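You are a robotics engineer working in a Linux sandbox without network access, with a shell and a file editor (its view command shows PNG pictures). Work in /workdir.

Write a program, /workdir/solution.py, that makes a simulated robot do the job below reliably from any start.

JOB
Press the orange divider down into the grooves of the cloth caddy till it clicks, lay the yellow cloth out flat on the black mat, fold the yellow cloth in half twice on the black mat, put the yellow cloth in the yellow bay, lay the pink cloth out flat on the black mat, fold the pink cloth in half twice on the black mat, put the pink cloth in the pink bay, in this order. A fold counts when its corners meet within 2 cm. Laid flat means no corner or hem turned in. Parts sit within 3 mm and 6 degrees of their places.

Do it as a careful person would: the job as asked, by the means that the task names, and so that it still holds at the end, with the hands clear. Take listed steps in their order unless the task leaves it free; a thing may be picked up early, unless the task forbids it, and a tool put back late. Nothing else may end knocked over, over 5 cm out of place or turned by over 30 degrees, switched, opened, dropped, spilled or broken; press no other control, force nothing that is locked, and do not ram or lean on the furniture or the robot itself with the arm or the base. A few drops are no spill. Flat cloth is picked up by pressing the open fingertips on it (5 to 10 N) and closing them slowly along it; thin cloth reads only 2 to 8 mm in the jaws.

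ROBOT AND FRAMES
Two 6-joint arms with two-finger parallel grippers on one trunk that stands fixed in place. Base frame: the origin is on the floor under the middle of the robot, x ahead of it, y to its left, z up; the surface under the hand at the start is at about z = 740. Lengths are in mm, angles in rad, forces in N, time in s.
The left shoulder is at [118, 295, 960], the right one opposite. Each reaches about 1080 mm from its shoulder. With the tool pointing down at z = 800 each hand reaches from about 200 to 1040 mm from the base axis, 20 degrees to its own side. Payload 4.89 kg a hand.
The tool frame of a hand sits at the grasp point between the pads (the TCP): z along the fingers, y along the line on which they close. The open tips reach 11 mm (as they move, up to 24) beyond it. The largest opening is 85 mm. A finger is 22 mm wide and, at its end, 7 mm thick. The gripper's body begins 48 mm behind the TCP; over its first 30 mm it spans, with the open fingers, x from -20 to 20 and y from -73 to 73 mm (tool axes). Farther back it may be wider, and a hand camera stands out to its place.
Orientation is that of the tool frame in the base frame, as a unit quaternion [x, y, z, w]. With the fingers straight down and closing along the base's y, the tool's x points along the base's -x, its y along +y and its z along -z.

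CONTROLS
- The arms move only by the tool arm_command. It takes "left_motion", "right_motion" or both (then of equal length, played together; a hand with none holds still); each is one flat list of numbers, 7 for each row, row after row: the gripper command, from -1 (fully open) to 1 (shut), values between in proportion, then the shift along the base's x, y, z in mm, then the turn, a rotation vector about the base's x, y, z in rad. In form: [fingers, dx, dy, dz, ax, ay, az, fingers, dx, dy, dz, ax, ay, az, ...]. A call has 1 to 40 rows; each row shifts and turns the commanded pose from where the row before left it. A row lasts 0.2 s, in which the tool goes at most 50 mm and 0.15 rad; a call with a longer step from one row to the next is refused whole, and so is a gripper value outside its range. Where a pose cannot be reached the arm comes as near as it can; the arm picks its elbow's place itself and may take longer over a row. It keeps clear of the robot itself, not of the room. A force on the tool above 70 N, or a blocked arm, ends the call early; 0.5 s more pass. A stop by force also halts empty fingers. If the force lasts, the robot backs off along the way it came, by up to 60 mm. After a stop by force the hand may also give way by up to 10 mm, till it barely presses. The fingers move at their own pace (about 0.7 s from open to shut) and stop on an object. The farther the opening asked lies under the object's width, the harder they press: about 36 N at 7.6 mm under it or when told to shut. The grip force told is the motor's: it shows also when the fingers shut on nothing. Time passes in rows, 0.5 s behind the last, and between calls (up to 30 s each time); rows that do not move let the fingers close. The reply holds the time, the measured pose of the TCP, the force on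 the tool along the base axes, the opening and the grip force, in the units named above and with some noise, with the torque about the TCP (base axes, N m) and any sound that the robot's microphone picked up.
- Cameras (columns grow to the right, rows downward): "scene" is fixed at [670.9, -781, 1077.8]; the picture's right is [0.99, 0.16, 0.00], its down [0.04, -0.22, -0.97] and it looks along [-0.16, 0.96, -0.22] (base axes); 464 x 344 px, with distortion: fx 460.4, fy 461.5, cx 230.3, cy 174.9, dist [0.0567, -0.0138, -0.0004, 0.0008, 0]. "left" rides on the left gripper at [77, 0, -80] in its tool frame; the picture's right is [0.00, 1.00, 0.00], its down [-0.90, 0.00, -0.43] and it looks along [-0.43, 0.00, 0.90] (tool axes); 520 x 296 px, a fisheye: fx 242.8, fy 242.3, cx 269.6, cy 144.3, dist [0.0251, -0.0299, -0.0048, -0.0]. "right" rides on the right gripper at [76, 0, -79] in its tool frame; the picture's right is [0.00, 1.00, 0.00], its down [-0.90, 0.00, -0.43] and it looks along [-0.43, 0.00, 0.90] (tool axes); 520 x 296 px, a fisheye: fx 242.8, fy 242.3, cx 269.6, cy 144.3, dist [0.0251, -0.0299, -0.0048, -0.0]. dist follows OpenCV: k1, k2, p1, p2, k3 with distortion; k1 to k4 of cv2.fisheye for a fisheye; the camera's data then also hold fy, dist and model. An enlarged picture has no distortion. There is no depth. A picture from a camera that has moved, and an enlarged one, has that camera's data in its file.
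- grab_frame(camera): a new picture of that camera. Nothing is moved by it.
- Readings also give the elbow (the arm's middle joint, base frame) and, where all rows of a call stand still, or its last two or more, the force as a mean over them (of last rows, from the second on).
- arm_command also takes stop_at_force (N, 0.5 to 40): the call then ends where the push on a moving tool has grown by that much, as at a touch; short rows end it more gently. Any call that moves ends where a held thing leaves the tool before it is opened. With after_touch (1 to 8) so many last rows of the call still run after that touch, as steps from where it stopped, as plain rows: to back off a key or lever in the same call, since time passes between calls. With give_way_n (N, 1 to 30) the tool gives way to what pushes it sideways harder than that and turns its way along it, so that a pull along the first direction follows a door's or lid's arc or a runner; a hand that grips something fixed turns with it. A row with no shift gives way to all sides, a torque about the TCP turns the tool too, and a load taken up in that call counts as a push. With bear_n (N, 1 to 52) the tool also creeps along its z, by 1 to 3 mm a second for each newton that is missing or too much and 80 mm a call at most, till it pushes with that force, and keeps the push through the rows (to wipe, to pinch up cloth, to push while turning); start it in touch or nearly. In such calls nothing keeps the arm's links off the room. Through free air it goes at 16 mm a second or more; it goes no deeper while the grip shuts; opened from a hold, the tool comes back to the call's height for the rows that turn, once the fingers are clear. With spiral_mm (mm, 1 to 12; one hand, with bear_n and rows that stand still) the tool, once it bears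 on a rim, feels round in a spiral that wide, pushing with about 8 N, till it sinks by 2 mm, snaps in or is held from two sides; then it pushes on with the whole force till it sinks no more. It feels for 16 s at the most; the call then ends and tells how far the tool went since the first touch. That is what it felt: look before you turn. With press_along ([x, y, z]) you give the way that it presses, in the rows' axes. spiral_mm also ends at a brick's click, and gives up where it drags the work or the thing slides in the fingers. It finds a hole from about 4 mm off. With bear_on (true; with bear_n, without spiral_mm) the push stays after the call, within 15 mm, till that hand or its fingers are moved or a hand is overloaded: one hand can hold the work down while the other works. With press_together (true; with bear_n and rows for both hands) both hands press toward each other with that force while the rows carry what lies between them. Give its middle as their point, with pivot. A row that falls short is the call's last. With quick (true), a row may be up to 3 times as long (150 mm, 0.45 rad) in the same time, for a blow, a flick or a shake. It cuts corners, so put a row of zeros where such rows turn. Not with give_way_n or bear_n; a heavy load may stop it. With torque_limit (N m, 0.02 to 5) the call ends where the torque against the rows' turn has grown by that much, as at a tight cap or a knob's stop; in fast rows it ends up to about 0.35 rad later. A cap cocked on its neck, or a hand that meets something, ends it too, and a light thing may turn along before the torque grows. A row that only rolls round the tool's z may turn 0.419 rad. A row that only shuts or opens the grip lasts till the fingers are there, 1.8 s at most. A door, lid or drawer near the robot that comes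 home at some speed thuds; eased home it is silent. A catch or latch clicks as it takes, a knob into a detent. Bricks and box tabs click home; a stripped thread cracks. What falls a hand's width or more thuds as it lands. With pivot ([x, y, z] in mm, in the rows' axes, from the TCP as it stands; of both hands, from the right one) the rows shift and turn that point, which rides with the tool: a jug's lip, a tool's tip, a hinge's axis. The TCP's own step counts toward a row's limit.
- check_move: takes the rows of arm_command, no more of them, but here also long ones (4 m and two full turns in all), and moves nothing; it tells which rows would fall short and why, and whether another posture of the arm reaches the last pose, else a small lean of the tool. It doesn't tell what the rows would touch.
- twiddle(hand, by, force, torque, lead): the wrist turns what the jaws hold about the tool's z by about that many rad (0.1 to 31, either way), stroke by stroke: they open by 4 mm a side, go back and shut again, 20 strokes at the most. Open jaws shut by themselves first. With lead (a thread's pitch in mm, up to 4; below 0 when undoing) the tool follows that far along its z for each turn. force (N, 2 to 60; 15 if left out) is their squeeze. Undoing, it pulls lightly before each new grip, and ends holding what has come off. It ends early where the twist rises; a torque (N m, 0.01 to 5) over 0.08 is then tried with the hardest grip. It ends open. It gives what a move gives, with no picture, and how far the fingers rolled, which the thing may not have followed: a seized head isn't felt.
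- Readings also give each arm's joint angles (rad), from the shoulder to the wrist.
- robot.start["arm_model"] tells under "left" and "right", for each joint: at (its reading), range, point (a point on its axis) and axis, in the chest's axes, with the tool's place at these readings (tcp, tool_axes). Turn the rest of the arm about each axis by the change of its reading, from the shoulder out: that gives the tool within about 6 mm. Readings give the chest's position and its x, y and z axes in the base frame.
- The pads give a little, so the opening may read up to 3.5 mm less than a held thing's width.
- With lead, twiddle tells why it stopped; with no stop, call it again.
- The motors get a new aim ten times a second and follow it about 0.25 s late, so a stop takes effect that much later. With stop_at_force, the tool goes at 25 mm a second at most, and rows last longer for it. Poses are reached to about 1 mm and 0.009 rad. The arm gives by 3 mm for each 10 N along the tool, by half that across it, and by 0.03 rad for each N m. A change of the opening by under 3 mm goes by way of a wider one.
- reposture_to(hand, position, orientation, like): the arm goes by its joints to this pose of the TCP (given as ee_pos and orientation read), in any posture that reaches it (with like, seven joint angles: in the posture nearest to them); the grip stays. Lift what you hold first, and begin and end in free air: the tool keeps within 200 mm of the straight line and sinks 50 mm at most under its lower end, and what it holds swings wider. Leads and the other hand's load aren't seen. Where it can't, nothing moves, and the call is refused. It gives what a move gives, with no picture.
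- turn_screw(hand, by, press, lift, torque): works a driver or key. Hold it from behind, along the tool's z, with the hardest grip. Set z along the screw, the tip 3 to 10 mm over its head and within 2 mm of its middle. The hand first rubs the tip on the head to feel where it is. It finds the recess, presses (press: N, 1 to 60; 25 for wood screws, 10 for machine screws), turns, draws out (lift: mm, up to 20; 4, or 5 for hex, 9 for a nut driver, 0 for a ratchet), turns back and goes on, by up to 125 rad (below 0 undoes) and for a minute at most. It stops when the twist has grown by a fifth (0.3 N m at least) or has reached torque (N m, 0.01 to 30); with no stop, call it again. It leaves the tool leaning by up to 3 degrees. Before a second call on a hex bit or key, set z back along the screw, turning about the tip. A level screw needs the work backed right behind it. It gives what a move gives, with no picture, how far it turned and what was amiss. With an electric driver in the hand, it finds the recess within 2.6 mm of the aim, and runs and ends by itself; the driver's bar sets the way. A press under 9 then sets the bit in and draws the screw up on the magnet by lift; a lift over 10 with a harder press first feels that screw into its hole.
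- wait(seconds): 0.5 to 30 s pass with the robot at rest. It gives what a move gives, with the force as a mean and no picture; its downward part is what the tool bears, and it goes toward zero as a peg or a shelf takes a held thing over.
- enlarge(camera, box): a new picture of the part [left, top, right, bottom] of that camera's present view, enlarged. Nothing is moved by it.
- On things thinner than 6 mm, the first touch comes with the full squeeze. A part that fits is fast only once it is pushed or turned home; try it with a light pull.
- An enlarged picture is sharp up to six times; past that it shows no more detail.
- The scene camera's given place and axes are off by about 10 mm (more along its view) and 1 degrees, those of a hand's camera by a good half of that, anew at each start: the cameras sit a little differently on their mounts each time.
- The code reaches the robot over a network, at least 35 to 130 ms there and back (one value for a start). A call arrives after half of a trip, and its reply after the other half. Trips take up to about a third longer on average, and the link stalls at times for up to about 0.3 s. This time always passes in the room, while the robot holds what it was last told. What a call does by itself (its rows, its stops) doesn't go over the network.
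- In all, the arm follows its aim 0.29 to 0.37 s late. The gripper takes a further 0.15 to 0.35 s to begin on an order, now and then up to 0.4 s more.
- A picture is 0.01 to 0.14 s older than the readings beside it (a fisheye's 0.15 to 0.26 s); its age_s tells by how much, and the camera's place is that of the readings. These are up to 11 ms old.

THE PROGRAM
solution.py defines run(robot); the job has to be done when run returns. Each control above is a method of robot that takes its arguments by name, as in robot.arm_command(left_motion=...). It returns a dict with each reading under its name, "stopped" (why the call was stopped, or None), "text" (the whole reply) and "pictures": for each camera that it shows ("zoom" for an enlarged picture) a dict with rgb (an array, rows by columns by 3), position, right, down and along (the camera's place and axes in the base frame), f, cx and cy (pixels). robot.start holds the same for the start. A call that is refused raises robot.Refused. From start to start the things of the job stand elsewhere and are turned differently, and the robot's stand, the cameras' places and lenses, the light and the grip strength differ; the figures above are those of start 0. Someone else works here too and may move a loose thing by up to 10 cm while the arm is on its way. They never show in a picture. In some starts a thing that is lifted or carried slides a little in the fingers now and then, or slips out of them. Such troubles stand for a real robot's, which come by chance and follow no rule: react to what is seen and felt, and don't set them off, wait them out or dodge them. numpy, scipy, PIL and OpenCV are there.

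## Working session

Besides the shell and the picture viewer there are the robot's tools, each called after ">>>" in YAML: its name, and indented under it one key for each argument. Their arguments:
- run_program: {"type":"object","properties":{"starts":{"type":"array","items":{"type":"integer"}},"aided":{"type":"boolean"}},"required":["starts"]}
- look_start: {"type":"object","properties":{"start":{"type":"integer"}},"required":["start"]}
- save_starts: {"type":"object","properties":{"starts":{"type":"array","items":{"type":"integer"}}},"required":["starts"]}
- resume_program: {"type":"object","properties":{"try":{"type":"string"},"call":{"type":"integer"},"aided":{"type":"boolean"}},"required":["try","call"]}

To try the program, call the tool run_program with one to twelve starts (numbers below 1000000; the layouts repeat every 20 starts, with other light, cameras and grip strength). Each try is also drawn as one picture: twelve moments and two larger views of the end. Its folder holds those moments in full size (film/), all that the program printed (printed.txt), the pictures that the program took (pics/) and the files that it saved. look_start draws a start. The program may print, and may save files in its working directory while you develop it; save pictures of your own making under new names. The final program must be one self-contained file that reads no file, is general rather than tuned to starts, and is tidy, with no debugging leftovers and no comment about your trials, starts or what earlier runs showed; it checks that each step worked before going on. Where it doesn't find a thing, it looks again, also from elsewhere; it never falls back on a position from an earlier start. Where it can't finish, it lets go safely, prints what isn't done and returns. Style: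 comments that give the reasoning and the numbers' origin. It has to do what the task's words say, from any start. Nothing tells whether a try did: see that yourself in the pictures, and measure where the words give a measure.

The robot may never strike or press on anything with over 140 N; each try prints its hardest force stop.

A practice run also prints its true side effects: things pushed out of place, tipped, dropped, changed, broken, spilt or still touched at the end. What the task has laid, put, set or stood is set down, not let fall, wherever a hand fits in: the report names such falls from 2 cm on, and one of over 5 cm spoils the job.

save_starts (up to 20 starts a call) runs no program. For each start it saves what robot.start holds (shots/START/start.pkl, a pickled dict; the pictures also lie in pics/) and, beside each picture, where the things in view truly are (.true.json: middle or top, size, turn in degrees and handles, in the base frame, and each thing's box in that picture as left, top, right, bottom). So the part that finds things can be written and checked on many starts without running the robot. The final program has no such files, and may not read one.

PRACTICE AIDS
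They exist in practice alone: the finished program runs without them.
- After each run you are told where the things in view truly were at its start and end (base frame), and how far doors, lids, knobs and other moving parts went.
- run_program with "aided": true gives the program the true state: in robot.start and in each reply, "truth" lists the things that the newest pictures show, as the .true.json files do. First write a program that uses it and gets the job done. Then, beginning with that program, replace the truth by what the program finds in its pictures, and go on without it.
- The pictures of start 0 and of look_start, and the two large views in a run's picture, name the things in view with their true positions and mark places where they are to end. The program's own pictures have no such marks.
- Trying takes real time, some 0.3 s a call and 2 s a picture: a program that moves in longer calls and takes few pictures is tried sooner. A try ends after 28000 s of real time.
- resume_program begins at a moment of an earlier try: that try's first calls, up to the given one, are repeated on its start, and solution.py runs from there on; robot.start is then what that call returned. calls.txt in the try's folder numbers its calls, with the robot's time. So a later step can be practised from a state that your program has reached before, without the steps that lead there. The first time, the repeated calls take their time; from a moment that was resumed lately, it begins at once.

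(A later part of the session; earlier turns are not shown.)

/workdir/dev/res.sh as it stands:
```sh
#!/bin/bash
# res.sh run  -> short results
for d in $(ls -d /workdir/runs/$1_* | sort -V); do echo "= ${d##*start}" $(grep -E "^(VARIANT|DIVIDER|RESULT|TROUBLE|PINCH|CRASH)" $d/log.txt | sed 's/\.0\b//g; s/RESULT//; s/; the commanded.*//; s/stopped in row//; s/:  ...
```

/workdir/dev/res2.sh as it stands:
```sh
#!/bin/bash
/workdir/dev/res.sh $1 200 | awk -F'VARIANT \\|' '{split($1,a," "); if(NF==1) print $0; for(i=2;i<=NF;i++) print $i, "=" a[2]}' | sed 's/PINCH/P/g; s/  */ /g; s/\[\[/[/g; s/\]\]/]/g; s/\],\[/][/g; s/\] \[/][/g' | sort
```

View /workdir/dev/m.png

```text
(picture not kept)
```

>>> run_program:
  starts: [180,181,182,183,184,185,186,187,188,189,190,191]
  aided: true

```text
start 180: the program ran to its end; ended at 93 s after 74 calls; force stops 0; side effects: none; picture: runs/031_start180/film.png
truly, at the start (base frame, mm): handled divider middle [620.0, -181.0, 788.0], turned 3.0 degrees; yellow cloth middle [630.0, 671.0, 755.0], its own corners [[554.0, 775.0, 747.0], [554.0, 568.0, 744.0], [705.0, 582.0, 741.0], [712.0, 776.0, 741.0]], 36% lying open; black mat top [730.0, 330.0, 740.0], turned 90.0 degrees; yellow bay top [828.0, 0.0, 744.0], turned 90.0 degrees; pink cloth middle [831.0, 671.0, 754.0], its own corners [[723.0, 769.0, 743.0], [744.0, 578.0, 741.0], [887.0, 573.0, 741.0], [900.0, 764.0, 741.0]], 37% lying open; pink bay top [632.0, 0.0, 744.0], turned 90.0 degrees; cloth caddy middle [730.0, 0.0, 760.0], turned -90.0 degrees; divider stand middle [620.0, -181.0, 751.0], turned 3.0 degrees; silicone spacer middle [380.0, -305.0, 749.0], turned -90.0 degrees; carriage plate middle [540.0, -370.0, 762.0], turned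 -90.0 degrees
truly, at the end (base frame, mm): handled divider middle [620.0, -181.0, 788.0], turned 3.0 degrees; yellow cloth middle [630.0, 671.0, 755.0], its own corners [[554.0, 775.0, 747.0], [554.0, 568.0, 744.0], [705.0, 582.0, 741.0], [712.0, 776.0, 741.0]], 36% lying open; black mat top [730.0, 330.0, 740.0], turned 90.0 degrees; yellow bay top [828.0, 0.0, 744.0], turned 90.0 degrees; pink cloth middle [831.0, 671.0, 754.0], its own corners [[723.0, 769.0, 743.0], [744.0, 578.0, 741.0], [887.0, 573.0, 741.0], [900.0, 764.0, 741.0]], 37% lying open; pink bay top [632.0, 0.0, 744.0], turned 90.0 degrees; divider stand middle [620.0, -181.0, 751.0], turned 3.0 degrees; carriage plate middle [540.0, -370.0, 762.0], turned -90.0 degrees; cloth caddy middle [730.0, 0.0, 760.0], turned -90.0 degrees; silicone spacer middle [380.0, -305.0, 749.0], turned -90.0 degrees; silicone spacer middle [392.0, -355.0, 749.0], turned -90.0 degrees

start 181: the program ran to its end; ended at 454 s after 304 calls; force stops 0; side effects: none; picture: runs/031_start181/film.png
truly, at the start (base frame, mm): handled divider middle [673.0, -190.0, 788.0], turned 20.0 degrees; yellow cloth middle [630.0, 671.0, 755.0], its own corners [[554.0, 775.0, 747.0], [554.0, 568.0, 744.0], [705.0, 582.0, 741.0], [712.0, 776.0, 741.0]], 36% lying open; black mat top [730.0, 330.0, 740.0], turned 90.0 degrees; yellow bay top [828.0, 0.0, 744.0], turned 90.0 degrees; pink cloth middle [831.0, 671.0, 754.0], its own corners [[723.0, 769.0, 743.0], [744.0, 578.0, 741.0], [887.0, 573.0, 741.0], [900.0, 764.0, 741.0]], 37% lying open; pink bay top [632.0, 0.0, 744.0], turned 90.0 degrees; cloth caddy middle [730.0, 0.0, 760.0], turned -90.0 degrees; divider stand middle [673.0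, -190.0, 751.0], turned 20.0 degrees; silicone spacer middle [380.0, -305.0, 749.0], turned -90.0 degrees
truly, at the end (base frame, mm): handled divider middle [731.0, 0.0, 789.0], turned 90.0 degrees; yellow cloth middle [592.0, 251.0, 747.0], its own corners [[641.0, 358.0, 748.0], [690.0, 306.0, 741.0], [666.0, 294.0, 744.0], [660.0, 298.0, 747.0]], 29% lying open; black mat top [730.0, 330.0, 740.0], turned 90.0 degrees; yellow bay top [829.0, 0.0, 744.0], turned 90.0 degrees; pink cloth middle [831.0, 670.0, 754.0], its own corners [[723.0, 769.0, 743.0], [747.0, 571.0, 741.0], [887.0, 573.0, 741.0], [900.0, 764.0, 741.0]], 38% lying open; pink bay top [633.0, 0.0, 744.0], turned 90.0 degrees; silicone spacer middle [380.0, -305.0, 749.0], turned -90.0 degrees; silicone spacer middle [392.0, -355.0, 749.0], turned -90.0 degrees; carriage plate middle [540.0, -370.0, 762.0], turned -90.0 degrees; silicone spacer middle [380.0, -405.0, 749.0], turned -90.0 degrees; divider stand middle [673.0, -190.0, 751.0], turned 20.0 degrees; silicone spacer middle [392.0, -455.0, 749.0], turned -90.0 degrees; cloth caddy middle [731.0, 0.0, 760.0], turned -90.0 degrees; belt clamp middle [380.0, -530.0, 749.0], turned -96.0 degrees

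start 182: the program ran to its end; ended at 539 s after 345 calls; force stops 1, the hardest at 117 N; side effects: wipe pink is still touched; picture: runs/031_start182/film.png
truly, at the start (base frame, mm): handled divider middle [620.0, -191.0, 788.0], turned 12.0 degrees; yellow cloth middle [630.0, 671.0, 755.0], its own corners [[554.0, 775.0, 747.0], [554.0, 568.0, 744.0], [705.0, 582.0, 741.0], [712.0, 776.0, 741.0]], 36% lying open; black mat top [730.0, 330.0, 740.0], turned 90.0 degrees; yellow bay top [828.0, 0.0, 744.0], turned 90.0 degrees; pink cloth middle [831.0, 671.0, 754.0], its own corners [[723.0, 769.0, 743.0], [744.0, 578.0, 741.0], [887.0, 573.0, 741.0], [900.0, 764.0, 741.0]], 37% lying open; pink bay top [632.0, 0.0, 744.0], turned 90.0 degrees; cloth caddy middle [730.0, 0.0, 760.0], turned -90.0 degrees; divider stand middle [620.0, -191.0, 751.0], turned 12.0 degrees
truly, at the end (base frame, mm): handled divider middle [731.0, 0.0, 789.0], turned 90.0 degrees; yellow cloth middle [852.0, -20.0, 763.0], its own corners [[759.0, 31.0, 745.0], [768.0, 27.0, 750.0], [796.0, -94.0, 754.0], [808.0, -63.0, 745.0]], 20% lying open; black mat top [730.0, 330.0, 740.0], turned 90.0 degrees; pink cloth middle [553.0, 225.0, 781.0], its own corners [[584.0, 312.0, 741.0], [591.0, 304.0, 743.0], [601.0, 284.0, 742.0], [559.0, 276.0, 746.0]], 14% lying open; pink bay top [633.0, 0.0, 744.0], turned 90.0 degrees; cloth caddy middle [731.0, 0.0, 760.0], turned -90.0 degrees; divider stand middle [620.0, -191.0, 751.0], turned 12.0 degrees

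start 183: the program ran to its end; ended at 590 s after 394 calls; force stops 0; side effects: none; picture: runs/031_start183/film.png
truly, at the start (base frame, mm): handled divider middle [780.0, -194.0, 788.0], turned 11.0 degrees; yellow cloth middle [630.0, 671.0, 755.0], its own corners [[554.0, 775.0, 747.0], [554.0, 568.0, 744.0], [705.0, 582.0, 741.0], [712.0, 776.0, 741.0]], 36% lying open; black mat top [730.0, 330.0, 740.0], turned 90.0 degrees; yellow bay top [828.0, 0.0, 744.0], turned 90.0 degrees; pink cloth middle [831.0, 671.0, 754.0], its own corners [[723.0, 769.0, 743.0], [744.0, 578.0, 741.0], [887.0, 573.0, 741.0], [900.0, 764.0, 741.0]], 37% lying open; pink bay top [632.0, 0.0, 744.0], turned 90.0 degrees; cloth caddy middle [730.0, 0.0, 760.0], turned -90.0 degrees; divider stand middle [780.0, -194.0, 751.0], turned 11.0 degrees
truly, at the end (base frame, mm): handled divider middle [730.0, 0.0, 789.0], turned 90.0 degrees; yellow cloth middle [836.0, -26.0, 752.0], its own corners [[752.0, 35.0, 745.0], [759.0, 41.0, 747.0], [765.0, 40.0, 751.0], [756.0, 24.0, 757.0]], 25% lying open; black mat top [730.0, 330.0, 740.0], turned 90.0 degrees; yellow bay top [828.0, 0.0, 744.0], turned 90.0 degrees; pink cloth middle [578.0, -9.0, 765.0], its own corners [[668.0, 78.0, 745.0], [680.0, 65.0, 749.0], [529.0, -44.0, 741.0], [500.0, 47.0, 766.0]], 30% lying open; pink bay top [632.0, 0.0, 744.0], turned 90.0 degrees; cloth caddy middle [730.0, 0.0, 760.0], turned -90.0 degrees; divider stand middle [780.0, -193.0, 751.0], turned 11.0 degrees; silicone spacer middle [380.0, -305.0, 749.0], turned -90.0 degrees; silicone spacer middle [392.0, -355.0, 749.0], turned -90.0 degrees; carriage plate middle [540.0, -370.0, 762.0], turned -90.0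 degrees; silicone spacer middle [380.0, -405.0, 749.0], turned -90.0 degrees; silicone spacer middle [392.0, -455.0, 749.0], turned -90.0 degrees; belt clamp middle [380.0, -530.0, 749.0], turned -96.0 degrees

start 184: the program ran to its end; ended at 618 s after 422 calls; force stops 0; side effects: none; picture: runs/031_start184/film.png
truly, at the start (base frame, mm): handled divider middle [726.0, -195.0, 788.0], turned -13.0 degrees; yellow cloth middle [630.0, 671.0, 755.0], its own corners [[554.0, 775.0, 747.0], [554.0, 568.0, 744.0], [705.0, 582.0, 741.0], [712.0, 776.0, 741.0]], 36% lying open; black mat top [730.0, 330.0, 740.0], turned 90.0 degrees; yellow bay top [828.0, 0.0, 744.0], turned 90.0 degrees; pink cloth middle [831.0, 671.0, 754.0], its own corners [[723.0, 769.0, 743.0], [744.0, 578.0, 741.0], [887.0, 573.0, 741.0], [900.0, 764.0, 741.0]], 37% lying open; pink bay top [632.0, 0.0, 744.0], turned 90.0 degrees; cloth caddy middle [730.0, 0.0, 760.0], turned -90.0 degrees; divider stand middle [726.0, -195.0, 751.0], turned -13.0 degrees
truly, at the end (base frame, mm): handled divider middle [731.0, 0.0, 789.0], turned 90.0 degrees; yellow cloth middle [827.0, -10.0, 753.0], its own corners [[744.0, 26.0, 747.0], [765.0, 54.0, 745.0], [735.0, 35.0, 748.0], [735.0, 39.0, 748.0]], 27% lying open; black mat top [730.0, 330.0, 740.0], turned 90.0 degrees; yellow bay top [829.0, 0.0, 744.0], turned 90.0 degrees; pink cloth middle [641.0, -16.0, 752.0], its own corners [[706.0, 55.0, 745.0], [711.0, 47.0, 745.0], [728.0, 35.0, 753.0], [720.0, 40.0, 759.0]], 26% lying open; pink bay top [633.0, 0.0, 744.0], turned 90.0 degrees; cloth caddy middle [731.0, 0.0, 760.0], turned -90.0 degrees; divider stand middle [726.0, -195.0, 751.0],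 turned -13.0 degrees; silicone spacer middle [380.0, -305.0, 749.0], turned -90.0 degrees; silicone spacer middle [392.0, -355.0, 749.0], turned -90.0 degrees; carriage plate middle [540.0, -370.0, 762.0], turned -90.0 degrees; silicone spacer middle [380.0, -405.0, 749.0], turned -90.0 degrees; silicone spacer middle [392.0, -455.0, 749.0], turned -90.0 degrees; belt clamp middle [380.0, -530.0, 749.0], turned -96.0 degrees

start 185: the program ran to its end; ended at 599 s after 404 calls; force stops 0; side effects: none; picture: runs/031_start185/film.png
truly, at the start (base frame, mm): handled divider middle [632.0, -184.0, 788.0], turned 22.0 degrees; yellow cloth middle [630.0, 671.0, 755.0], its own corners [[554.0, 775.0, 747.0], [554.0, 568.0, 744.0], [705.0, 582.0, 741.0], [712.0, 776.0, 741.0]], 36% lying open; black mat top [730.0, 330.0, 740.0], turned 90.0 degrees; yellow bay top [828.0, 0.0, 744.0], turned 90.0 degrees; pink cloth middle [831.0, 671.0, 754.0], its own corners [[723.0, 769.0, 743.0], [744.0, 578.0, 741.0], [887.0, 573.0, 741.0], [900.0, 764.0, 741.0]], 37% lying open; pink bay top [632.0, 0.0, 744.0], turned 90.0 degrees; cloth caddy middle [730.0, 0.0, 760.0], turned -90.0 degrees; divider stand middle [632.0, -184.0, 751.0], turned 22.0 degrees
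truly, at the end (base frame, mm): handled divider middle [732.0, -1.0, 789.0], turned 90.0 degrees; yellow cloth middle [824.0, -23.0, 754.0], its own corners [[748.0, 44.0, 745.0], [749.0, 50.0, 746.0], [757.0, 46.0, 749.0], [752.0, 30.0, 752.0]], 25% lying open; black mat top [730.0, 330.0, 740.0], turned 90.0 degrees; yellow bay top [830.0, -1.0, 744.0], turned 90.0 degrees; pink cloth middle [629.0, -21.0, 754.0], its own corners [[716.0, 40.0, 745.0], [718.0, 19.0, 745.0], [707.0, 33.0, 753.0], [702.0, 36.0, 753.0]], 23% lying open; pink bay top [634.0, -1.0, 744.0], turned 90.0 degrees; cloth caddy middle [732.0, -1.0, 760.0], turned -90.0 degrees; divider stand middle [632.0, -184.0, 751.0], turned 22.0 degrees; silicone spacer middle [380.0, -305.0, 749.0], turned -90.0 degrees; silicone spacer middle [392.0, -355.0, 749.0], turned -90.0 degrees; carriage plate middle [540.0, -370.0, 762.0], turned -90.0 degrees; carriage rest middle [540.0, -370.0, 747.0], turned -90.0 degrees; silicone spacer middle [380.0, -405.0, 749.0], turned -90.0 degrees; silicone spacer middle [392.0, -455.0, 749.0], turned -90.0 degrees; belt clamp middle [380.0, -530.0, 749.0], turned -96.0 degrees

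start 186: the program ran to its end; ended at 604 s after 405 calls; force stops 0; side effects: none; picture: runs/031_start186/film.png
truly, at the start (base frame, mm): handled divider middle [607.0, -171.0, 788.0], turned -6.0 degrees; yellow cloth middle [630.0, 671.0, 755.0], its own corners [[554.0, 775.0, 747.0], [554.0, 568.0, 744.0], [705.0, 582.0, 741.0], [712.0, 776.0, 741.0]], 36% lying open; black mat top [730.0, 330.0, 740.0], turned 90.0 degrees; yellow bay top [828.0, 0.0, 744.0], turned 90.0 degrees; pink cloth middle [831.0, 671.0, 754.0], its own corners [[723.0, 769.0, 743.0], [744.0, 578.0, 741.0], [887.0, 573.0, 741.0], [900.0, 764.0, 741.0]], 37% lying open; pink bay top [632.0, 0.0, 744.0], turned 90.0 degrees; cloth caddy middle [730.0, 0.0, 760.0], turned -90.0 degrees; divider stand middle [607.0, -171.0, 751.0], turned -6.0 degrees
truly, at the end (base frame, mm): handled divider middle [733.0, 0.0, 789.0], turned 90.0 degrees; yellow cloth middle [832.0, -22.0, 749.0], its own corners [[757.0, 45.0, 745.0], [768.0, 60.0, 746.0], [775.0, 61.0, 746.0], [770.0, 46.0, 752.0]], 27% lying open; black mat top [730.0, 330.0, 740.0], turned 90.0 degrees; yellow bay top [831.0, 0.0, 744.0], turned 90.0 degrees; pink cloth middle [644.0, -25.0, 757.0], its own corners [[719.0, 51.0, 752.0], [722.0, 47.0, 748.0], [721.0, 32.0, 745.0], [709.0, 40.0, 758.0]], 21% lying open; pink bay top [635.0, 0.0, 744.0], turned 90.0 degrees; cloth caddy middle [733.0, 0.0, 760.0], turned -90.0 degrees; divider stand middle [607.0, -170.0, 751.0], turned -6.0 degrees; silicone spacer middle [380.0, -305.0, 749.0], turned -90.0 degrees; silicone spacer middle [392.0, -355.0, 749.0], turned -90.0 degrees; carriage plate middle [540.0, -370.0, 762.0], turned -90.0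 degrees; silicone spacer middle [380.0, -405.0, 749.0], turned -90.0 degrees; silicone spacer middle [392.0, -455.0, 749.0], turned -90.0 degrees; belt clamp middle [380.0, -530.0, 749.0], turned -96.0 degrees

start 187: the program ran to its end; ended at 636 s after 423 calls; force stops 0; side effects: none; picture: runs/031_start187/film.png
truly, at the start (base frame, mm): handled divider middle [612.0, -170.0, 788.0], turned 1.0 degrees; yellow cloth middle [630.0, 671.0, 755.0], its own corners [[554.0, 775.0, 747.0], [554.0, 568.0, 744.0], [705.0, 582.0, 741.0], [712.0, 776.0, 741.0]], 36% lying open; black mat top [730.0, 330.0, 740.0], turned 90.0 degrees; yellow bay top [828.0, 0.0, 744.0], turned 90.0 degrees; pink cloth middle [831.0, 671.0, 754.0], its own corners [[723.0, 769.0, 743.0], [744.0, 578.0, 741.0], [887.0, 573.0, 741.0], [900.0, 764.0, 741.0]], 37% lying open; pink bay top [632.0, 0.0, 744.0], turned 90.0 degrees; cloth caddy middle [730.0, 0.0, 760.0], turned -90.0 degrees; divider stand middle [612.0, -170.0, 751.0], turned 1.0 degrees
truly, at the end (base frame, mm): handled divider middle [733.0, 0.0, 789.0], turned 90.0 degrees; yellow cloth middle [843.0, 6.0, 751.0], its own corners [[781.0, 93.0, 745.0], [781.0, 92.0, 747.0], [803.0, 94.0, 748.0], [797.0, 82.0, 754.0]], 25% lying open; black mat top [730.0, 330.0, 740.0], turned 90.0 degrees; yellow bay top [831.0, 0.0, 744.0], turned 90.0 degrees; pink cloth middle [622.0, -21.0, 750.0], its own corners [[716.0, 37.0, 745.0], [718.0, 33.0, 745.0], [712.0, 16.0, 747.0], [695.0, 19.0, 752.0]], 27% lying open; pink bay top [635.0, 0.0, 744.0], turned 90.0 degrees; cloth caddy middle [733.0, 0.0, 760.0], turned -90.0 degrees; divider stand middle [612.0, -170.0, 751.0], turned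 1.0 degrees; silicone spacer middle [380.0, -305.0, 749.0], turned -90.0 degrees; silicone spacer middle [392.0, -355.0, 749.0], turned -90.0 degrees; carriage plate middle [540.0, -370.0, 762.0], turned -90.0 degrees; silicone spacer middle [380.0, -405.0, 749.0], turned -90.0 degrees; silicone spacer middle [392.0, -455.0, 749.0], turned -90.0 degrees; belt clamp middle [380.0, -530.0, 749.0], turned -96.0 degrees

start 188: the program ran to its end; ended at 439 s after 277 calls; force stops 0; side effects: none; picture: runs/031_start188/film.png
truly, at the start (base frame, mm): handled divider middle [648.0, -204.0, 788.0], turned -6.0 degrees; yellow cloth middle [630.0, 671.0, 755.0], its own corners [[554.0, 775.0, 747.0], [554.0, 568.0, 744.0], [705.0, 582.0, 741.0], [712.0, 776.0, 741.0]], 36% lying open; black mat top [730.0, 330.0, 740.0], turned 90.0 degrees; yellow bay top [828.0, 0.0, 744.0], turned 90.0 degrees; pink cloth middle [831.0, 671.0, 754.0], its own corners [[723.0, 769.0, 743.0], [744.0, 578.0, 741.0], [887.0, 573.0, 741.0], [900.0, 764.0, 741.0]], 37% lying open; pink bay top [632.0, 0.0, 744.0], turned 90.0 degrees; cloth caddy middle [730.0, 0.0, 760.0], turned -90.0 degrees; divider stand middle [648.0, -204.0, 751.0], turned -6.0 degrees
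truly, at the end (base frame, mm): handled divider middle [731.0, 0.0, 789.0], turned 91.0 degrees; yellow cloth middle [622.0, 249.0, 748.0], its own corners [[670.0, 319.0, 747.0], [712.0, 314.0, 741.0], [684.0, 307.0, 749.0], [646.0, 334.0, 741.0]], 29% lying open; black mat top [730.0, 330.0, 740.0], turned 90.0 degrees; yellow bay top [829.0, 1.0, 744.0], turned 90.0 degrees; pink cloth middle [831.0, 670.0, 754.0], its own corners [[723.0, 769.0, 743.0], [747.0, 573.0, 741.0], [887.0, 573.0, 741.0], [900.0, 764.0, 741.0]], 38% lying open; pink bay top [633.0, 0.0, 744.0], turned 90.0 degrees; silicone spacer middle [380.0, -305.0, 749.0], turned -90.0 degrees; silicone spacer middle [392.0, -355.0, 749.0], turned -90.0 degrees; carriage plate middle [540.0, -370.0, 762.0], turned -90.0 degrees; silicone spacer middle [380.0, -405.0, 749.0], turned -90.0 degrees; divider stand middle [648.0, -204.0, 751.0], turned -6.0 degrees; cloth caddy middle [731.0, 0.0, 760.0], turned -90.0 degrees; silicone spacer middle [392.0, -455.0, 749.0], turned -90.0 degrees; belt clamp middle [380.0, -530.0, 749.0], turned -96.0 degrees

start 189: the program ran to its end; ended at 544 s after 376 calls; force stops 0; side effects: none; picture: runs/031_start189/film.png
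truly, at the start (base frame, mm): handled divider middle [644.0, -168.0, 788.0], turned -18.0 degrees; yellow cloth middle [630.0, 671.0, 755.0], its own corners [[554.0, 775.0, 747.0], [554.0, 568.0, 744.0], [705.0, 582.0, 741.0], [712.0, 776.0, 741.0]], 36% lying open; black mat top [730.0, 330.0, 740.0], turned 90.0 degrees; yellow bay top [828.0, 0.0, 744.0], turned 90.0 degrees; pink cloth middle [831.0, 671.0, 754.0], its own corners [[723.0, 769.0, 743.0], [744.0, 578.0, 741.0], [887.0, 573.0, 741.0], [900.0, 764.0, 741.0]], 37% lying open; pink bay top [632.0, 0.0, 744.0], turned 90.0 degrees; cloth caddy middle [730.0, 0.0, 760.0], turned -90.0 degrees; divider stand middle [644.0, -168.0, 751.0], turned -18.0 degrees
truly, at the end (base frame, mm): handled divider middle [730.0, 0.0, 789.0], turned 91.0 degrees; yellow cloth middle [828.0, -6.0, 757.0], its own corners [[749.0, 49.0, 749.0], [757.0, 47.0, 749.0], [760.0, 63.0, 746.0], [756.0, 60.0, 750.0]], 22% lying open; black mat top [730.0, 330.0, 740.0], turned 90.0 degrees; yellow bay top [828.0, 1.0, 744.0], turned 90.0 degrees; pink cloth middle [626.0, -11.0, 752.0], its own corners [[705.0, 56.0, 745.0], [708.0, 40.0, 745.0], [713.0, 52.0, 746.0], [690.0, 32.0, 753.0]], 27% lying open; pink bay top [632.0, 0.0, 744.0], turned 90.0 degrees; cloth caddy middle [730.0, 0.0, 760.0], turned -90.0 degrees; divider stand middle [644.0, -168.0, 751.0], turned -17.0 degrees; silicone spacer middle [380.0, -305.0, 749.0], turned -90.0 degrees; silicone spacer middle [392.0, -355.0, 749.0], turned -90.0 degrees; carriage plate middle [540.0, -370.0, 762.0], turned -90.0 degrees; silicone spacer middle [380.0, -405.0, 749.0], turned -90.0 degrees; silicone spacer middle [392.0, -455.0, 749.0], turned -90.0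 degrees; belt clamp middle [380.0, -530.0, 749.0], turned -96.0 degrees

start 190: the program ran to its end; ended at 622 s after 405 calls; force stops 0; side effects: none; picture: runs/031_start190/film.png
truly, at the start (base frame, mm): handled divider middle [707.0, -206.0, 788.0], turned -4.0 degrees; yellow cloth middle [630.0, 671.0, 755.0], its own corners [[554.0, 775.0, 747.0], [554.0, 568.0, 744.0], [705.0, 582.0, 741.0], [712.0, 776.0, 741.0]], 36% lying open; black mat top [730.0, 330.0, 740.0], turned 90.0 degrees; yellow bay top [828.0, 0.0, 744.0], turned 90.0 degrees; pink cloth middle [831.0, 671.0, 754.0], its own corners [[723.0, 769.0, 743.0], [744.0, 578.0, 741.0], [887.0, 573.0, 741.0], [900.0, 764.0, 741.0]], 37% lying open; pink bay top [632.0, 0.0, 744.0], turned 90.0 degrees; cloth caddy middle [730.0, 0.0, 760.0], turned -90.0 degrees; divider stand middle [707.0, -206.0, 751.0], turned -4.0 degrees
truly, at the end (base frame, mm): handled divider middle [731.0, 0.0, 789.0], turned 90.0 degrees; yellow cloth middle [834.0, -3.0, 753.0], its own corners [[749.0, 51.0, 747.0], [759.0, 67.0, 745.0], [770.0, 73.0, 749.0], [764.0, 57.0, 748.0]], 26% lying open; black mat top [730.0, 330.0, 740.0], turned 90.0 degrees; yellow bay top [829.0, 0.0, 744.0], turned 90.0 degrees; pink cloth middle [620.0, -19.0, 752.0], its own corners [[693.0, 58.0, 749.0], [694.0, 56.0, 749.0], [699.0, 43.0, 748.0], [680.0, 47.0, 755.0]], 26% lying open; pink bay top [633.0, 0.0, 744.0], turned 90.0 degrees; cloth caddy middle [731.0, 0.0, 760.0], turned -90.0 degrees; divider stand middle [707.0, -206.0, 751.0], turned -4.0 degrees; silicone spacer middle [380.0, -305.0, 749.0], turned -90.0 degrees; silicone spacer middle [392.0, -355.0, 749.0], turned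 -90.0 degrees; carriage plate middle [540.0, -370.0, 762.0], turned -90.0 degrees; silicone spacer middle [380.0, -405.0, 749.0], turned -90.0 degrees; silicone spacer middle [392.0, -455.0, 749.0], turned -90.0 degrees; belt clamp middle [380.0, -530.0, 749.0], turned -96.0 degrees

start 191: the program ran to its end; ended at 576 s after 399 calls; force stops 0; side effects: none; picture: runs/031_start191/film.png
truly, at the start (base frame, mm): handled divider middle [750.0, -177.0, 788.0], turned -26.0 degrees; yellow cloth middle [630.0, 671.0, 755.0], its own corners [[554.0, 775.0, 747.0], [554.0, 568.0, 744.0], [705.0, 582.0, 741.0], [712.0, 776.0, 741.0]], 36% lying open; black mat top [730.0, 330.0, 740.0], turned 90.0 degrees; yellow bay top [828.0, 0.0, 744.0], turned 90.0 degrees; pink cloth middle [831.0, 671.0, 754.0], its own corners [[723.0, 769.0, 743.0], [744.0, 578.0, 741.0], [887.0, 573.0, 741.0], [900.0, 764.0, 741.0]], 37% lying open; pink bay top [632.0, 0.0, 744.0], turned 90.0 degrees; cloth caddy middle [730.0, 0.0, 760.0], turned -90.0 degrees
truly, at the end (base frame, mm): handled divider middle [731.0, 1.0, 789.0], turned 90.0 degrees; yellow cloth middle [839.0, -4.0, 753.0], its own corners [[765.0, 56.0, 745.0], [768.0, 56.0, 747.0], [772.0, 62.0, 748.0], [773.0, 64.0, 749.0]], 24% lying open; black mat top [730.0, 330.0, 740.0], turned 90.0 degrees; yellow bay top [829.0, 1.0, 744.0], turned 90.0 degrees; pink cloth middle [618.0, -10.0, 750.0], its own corners [[691.0, 67.0, 748.0], [694.0, 57.0, 746.0], [701.0, 50.0, 745.0], [687.0, 47.0, 752.0]], 26% lying open; pink bay top [633.0, 1.0, 744.0], turned 90.0 degrees; cloth caddy middle [731.0, 1.0, 760.0], turned -90.0 degrees; divider stand middle [750.0, -177.0, 751.0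], turned -26.0 degrees; silicone spacer middle [380.0, -305.0, 749.0], turned -90.0 degrees; silicone spacer middle [392.0, -355.0, 749.0], turned -90.0 degrees; carriage plate middle [540.0, -370.0, 762.0], turned -90.0 degrees; silicone spacer middle [380.0, -405.0, 749.0], turned -90.0 degrees; silicone spacer middle [392.0, -455.0, 749.0], turned -90.0 degrees; belt clamp middle [380.0, -530.0, 749.0], turned -96.0 degrees
```

```bash
cd /workdir/dev; ./res2.sh 031 | sed 's/ z \[[^f]*f2/ f2/; s/ P [0-9. ]* f1/ f1/' | cut -c1-300
```

```text
 h1 w60 s22 i0 y flat 3 f1 [-3,10][-1,2] P 6.3 f2 [-39,12][28,4][-44,20] S75 34 P 2.4 z [-31,40,-58][20,20,-6][-35,43,-19] MISS [-30,17][36,-3][-36,24] S77 32 P 2.6 z [6,5,-29][13,12,-9][-20,33,-14] MISS [-8,20][30,3][-38,29] S72 32 P 3.1 z [10,10,-26][16,14,-12][-13,28,-32] MISS [-14,12][28,7][-38,
 h1 w60 s22 i50 p flat 4 f1 [-2,8][-2,1] P 3.9 f2 [-28,22][29,-29][-11,4] S76 26 P 6.4 z [-4,7,-33][1,6,-30][-6,0,-6] op [-22,11][-15,5][-8,-1] S33 36 bay [-22,20][-17,12][-8,5] S30 32 [1,0] =184
 h1 w60 s22 i50 y flat 3 f1 [-2,9][1,0] P 4.7 f2 [-6,4][20,-53][-4,5] S62 28 P 7.9 z [-3,-2,-5][-9,-16,-26][-2,1,-2] MISS [-3,-10][22,-38][0,1] S45 27 P 6.3 z [-8,-10,4][-12,-14,-4][0,1,10] op [10,-7][25,-4][0,3] S29 38 bay [9,-9][30,19][0,4] S35 33 [1,0] =184
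 h1 w85 s15 i50 y flat 4 f1 [-2,7][-2,4] P 3.8 f2 [-40,82][27,-1][-13,13] S106 26 P 2.4 z [-29,40,35][27,3,-5][-14,6,12] MISS [-65,72][27,3][-11,9] S115 26 P 2.9 z [-25,82,-38][16,13,-11][-6,-3,-6] MISS [-48,74][28,6][-13,12] S103 25 P 4.5 z [19,23,-23][17,19,2][-5,-4,2] MISS [-25,64][24,12][-6,4] S
 h1 w85 s22 i0 p flat 4 f1 [-4,5][-2,-1] P 3.5 f2 [-31,29][-19,6][-38,-9] S42 37 P 5.4 z [-2,0,-7][-9,-7,-7][-23,-21,24] op [1,-2][-5,-14][-13,-24] S35 41 bay [-8,4][-5,-12][-23,-20] S31 39 [0,0] =189
 h1 w85 s22 i0 y flat 3 f1 [-3,7][-1,3] P 4.5 f2 [-37,40][-10,8][-5,8] S54 36 P 4.9 z [0,2,9][-3,-1,1][-2,-4,16] op [-8,-9][-2,-13][-1,0] S15 45 bay [-11,-14][-3,-16][-4,-3] S18 45 [0,0] =189
 h1 w85 s22 i50 p flat 4 f1 [-4,7][-2,3] P 4.3 f2 [8,15][20,-6][-4,-2] S24 31 P 4.1 z [11,11,-21][6,5,-18][-3,-1,2] op [4,11][10,-1][-5,2] S20 38 bay [9,7][11,-14][-5,3] S24 38 [2,-1] =185
 h1 w85 s22 i50 y flat 5 f1 [-5,5][-4,2] P 7.2 f2 [-12,21][6,5][-28,13] S35 34 P 4.8 z [1,4,-10][4,5,-9][-7,-3,10] op [-6,-2][-3,2][-3,-13] S25 35 bay [-9,-2][-8,4][-5,-16] S21 32 [2,-1] =185
 h2 w60 s15 i50 p flat 4 f1 [-3,7][-3,1] P 3.4 5.6 z [-59,18,0][-47,14,-5][4,-9,5] CRASH Trouble(' 4 (left hand): the force on the tool passed its limit at 117 N (the readings are from after the stop) =182
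 h2 w60 s15 i50 y flat 3 f1 [-4,6][-2,1] P 3.7 3.7 f2 [-22,46][-3,17][-19,11] S51 21 P 1.9 z [-7,23,-14][-16,14,-10][-21,5,5] op [-23,144][-15,141][12,31] S146 67 bay [-37,125][-28,121][12,31] S130 67 [1,0] =182
 h2 w60 s22 i0 p flat 4 f1 [-2,11][-3,1] P 5 3.3 f2 [-14,27][-1,11][-24,2] S30 19 P 5.3 z [7,11,-4][4,5,-5][-9,-7,10] op [1,12][-2,11][-14,0] S23 32 bay [-6,15][-5,13][-19,4] S20 32 [1,0] =190
 h2 w60 s22 i0 y flat 5 f1 [-4,7][-3,1] P 3.8 8.3 f2 [-33,38][-10,21][-18,6] S50 27 P 5.3 z [-5,0,-10][-6,4,-13][-11,-7,-2] op [-19,-21][-8,-6][-2,-16] S29 32 bay [-21,-22][-11,-6][-6,-16] S30 31 [1,0] =190
 h2 w60 s22 i50 p flat 4 f1 [-1,8][0,0] P 6.2 3.3 f2 [-31,47][-5,24][-18,9] S56 20 P 5.2 z [6,10,6][8,6,4][-8,-4,18] op [1,15][1,12][-9,1] S22 53 bay [-2,19][1,15][-12,8] S20 51 [3,0] =186
 h2 w60 s22 i50 y flat 3 f1 [-2,8][-1,0] P 5.1 4.6 f2 [-12,25][-1,12][-11,5] S27 26 P 4.3 z [8,7,-12][5,5,-5][-3,0,17] op [-9,-4][-4,0][-1,-6] S27 36 bay [-18,-16][-7,-1][-5,-15] S24 33 [3,0] =186
 h2 w85 s15 i50 p flat 4 f1 [-1,9][0,1] P 5.7 3.6 f2 [-21,41][-5,22][-35,12] S46 23 P 2.9 z [-4,17,-3][-4,15,4][-27,-1,18] op [152,109][162,98][-29,91] S191 77 bay [139,122][151,109][-29,91] S186 76 [0,0] =183
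 h2 w85 s15 i50 y flat 5 f1 [-4,6][-4,1] P 6 3.5 f2 [-28,44][-3,14][-16,11] S52 37 P 3.6 z [11,13,2][5,7,0][1,1,14] op [-10,1][-7,0][-8,-9] S20 38 bay [-13,-5][-6,1][-9,-16] S19 39 [0,0] =183
 h2 w85 s22 i0 p flat 4 f1 [-3,7][-3,1] P 4.5 3.7 f2 [-21,33][-12,14][-12,-5] S39 25 P 4.2 z [6,8,4][-1,-1,-1][-7,-7,21] op [-1,11][-4,2][-8,-6] S20 31 bay [-10,17][-7,7][-14,-3] S20 27 [1,1] =191
 h2 w85 s22 i0 y flat 3 f1 [-4,5][-4,2] P 4.6 4.5 f2 [-11,12][1,3][-2,0] S16 32 P 6.5 z [-3,3,-1][0,-2,-6][-1,-1,5] op [-6,-5][-2,-5][1,2] S12 32 bay [-7,-6][-4,-6][1,2] S12 30 [1,1] =191
 h2 w85 s22 i50 p flat 4 f1 [-3,7][0,1] P 5.2 3.3 f2 [-18,42][-3,23][-18,1] S45 20 P 4.2 z [14,16,-4][8,9,-2][-8,-4,21] op [2,22][3,16][-17,0] S30 40 bay [4,21][6,17][-17,3] S28 51 [3,0] =187
 h2 w85 s22 i50 y flat 3 f1 [-1,7][-1,-1] P 5.8 3.5 f2 [-22,55][-23,45][-20,10] S59 19 P 4 z [13,12,14][4,5,14][-4,-6,27] MISS [-9,30][-18,32][-17,3] S37 19 P 5.3 z [11,9,1][11,7,8][-3,-4,22] op [-19,0][-18,-1][-4,-10] S25 33 bay [-22,-1][-22,-2][-6,-12] S22 32 [3,0] =187
= 180 TROUBLE the divider does not stand upright TROUBLE the divider does not stand upright TROUBLE the divider does not stand upright CRASH Trouble('the divider does not stand upright')
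```

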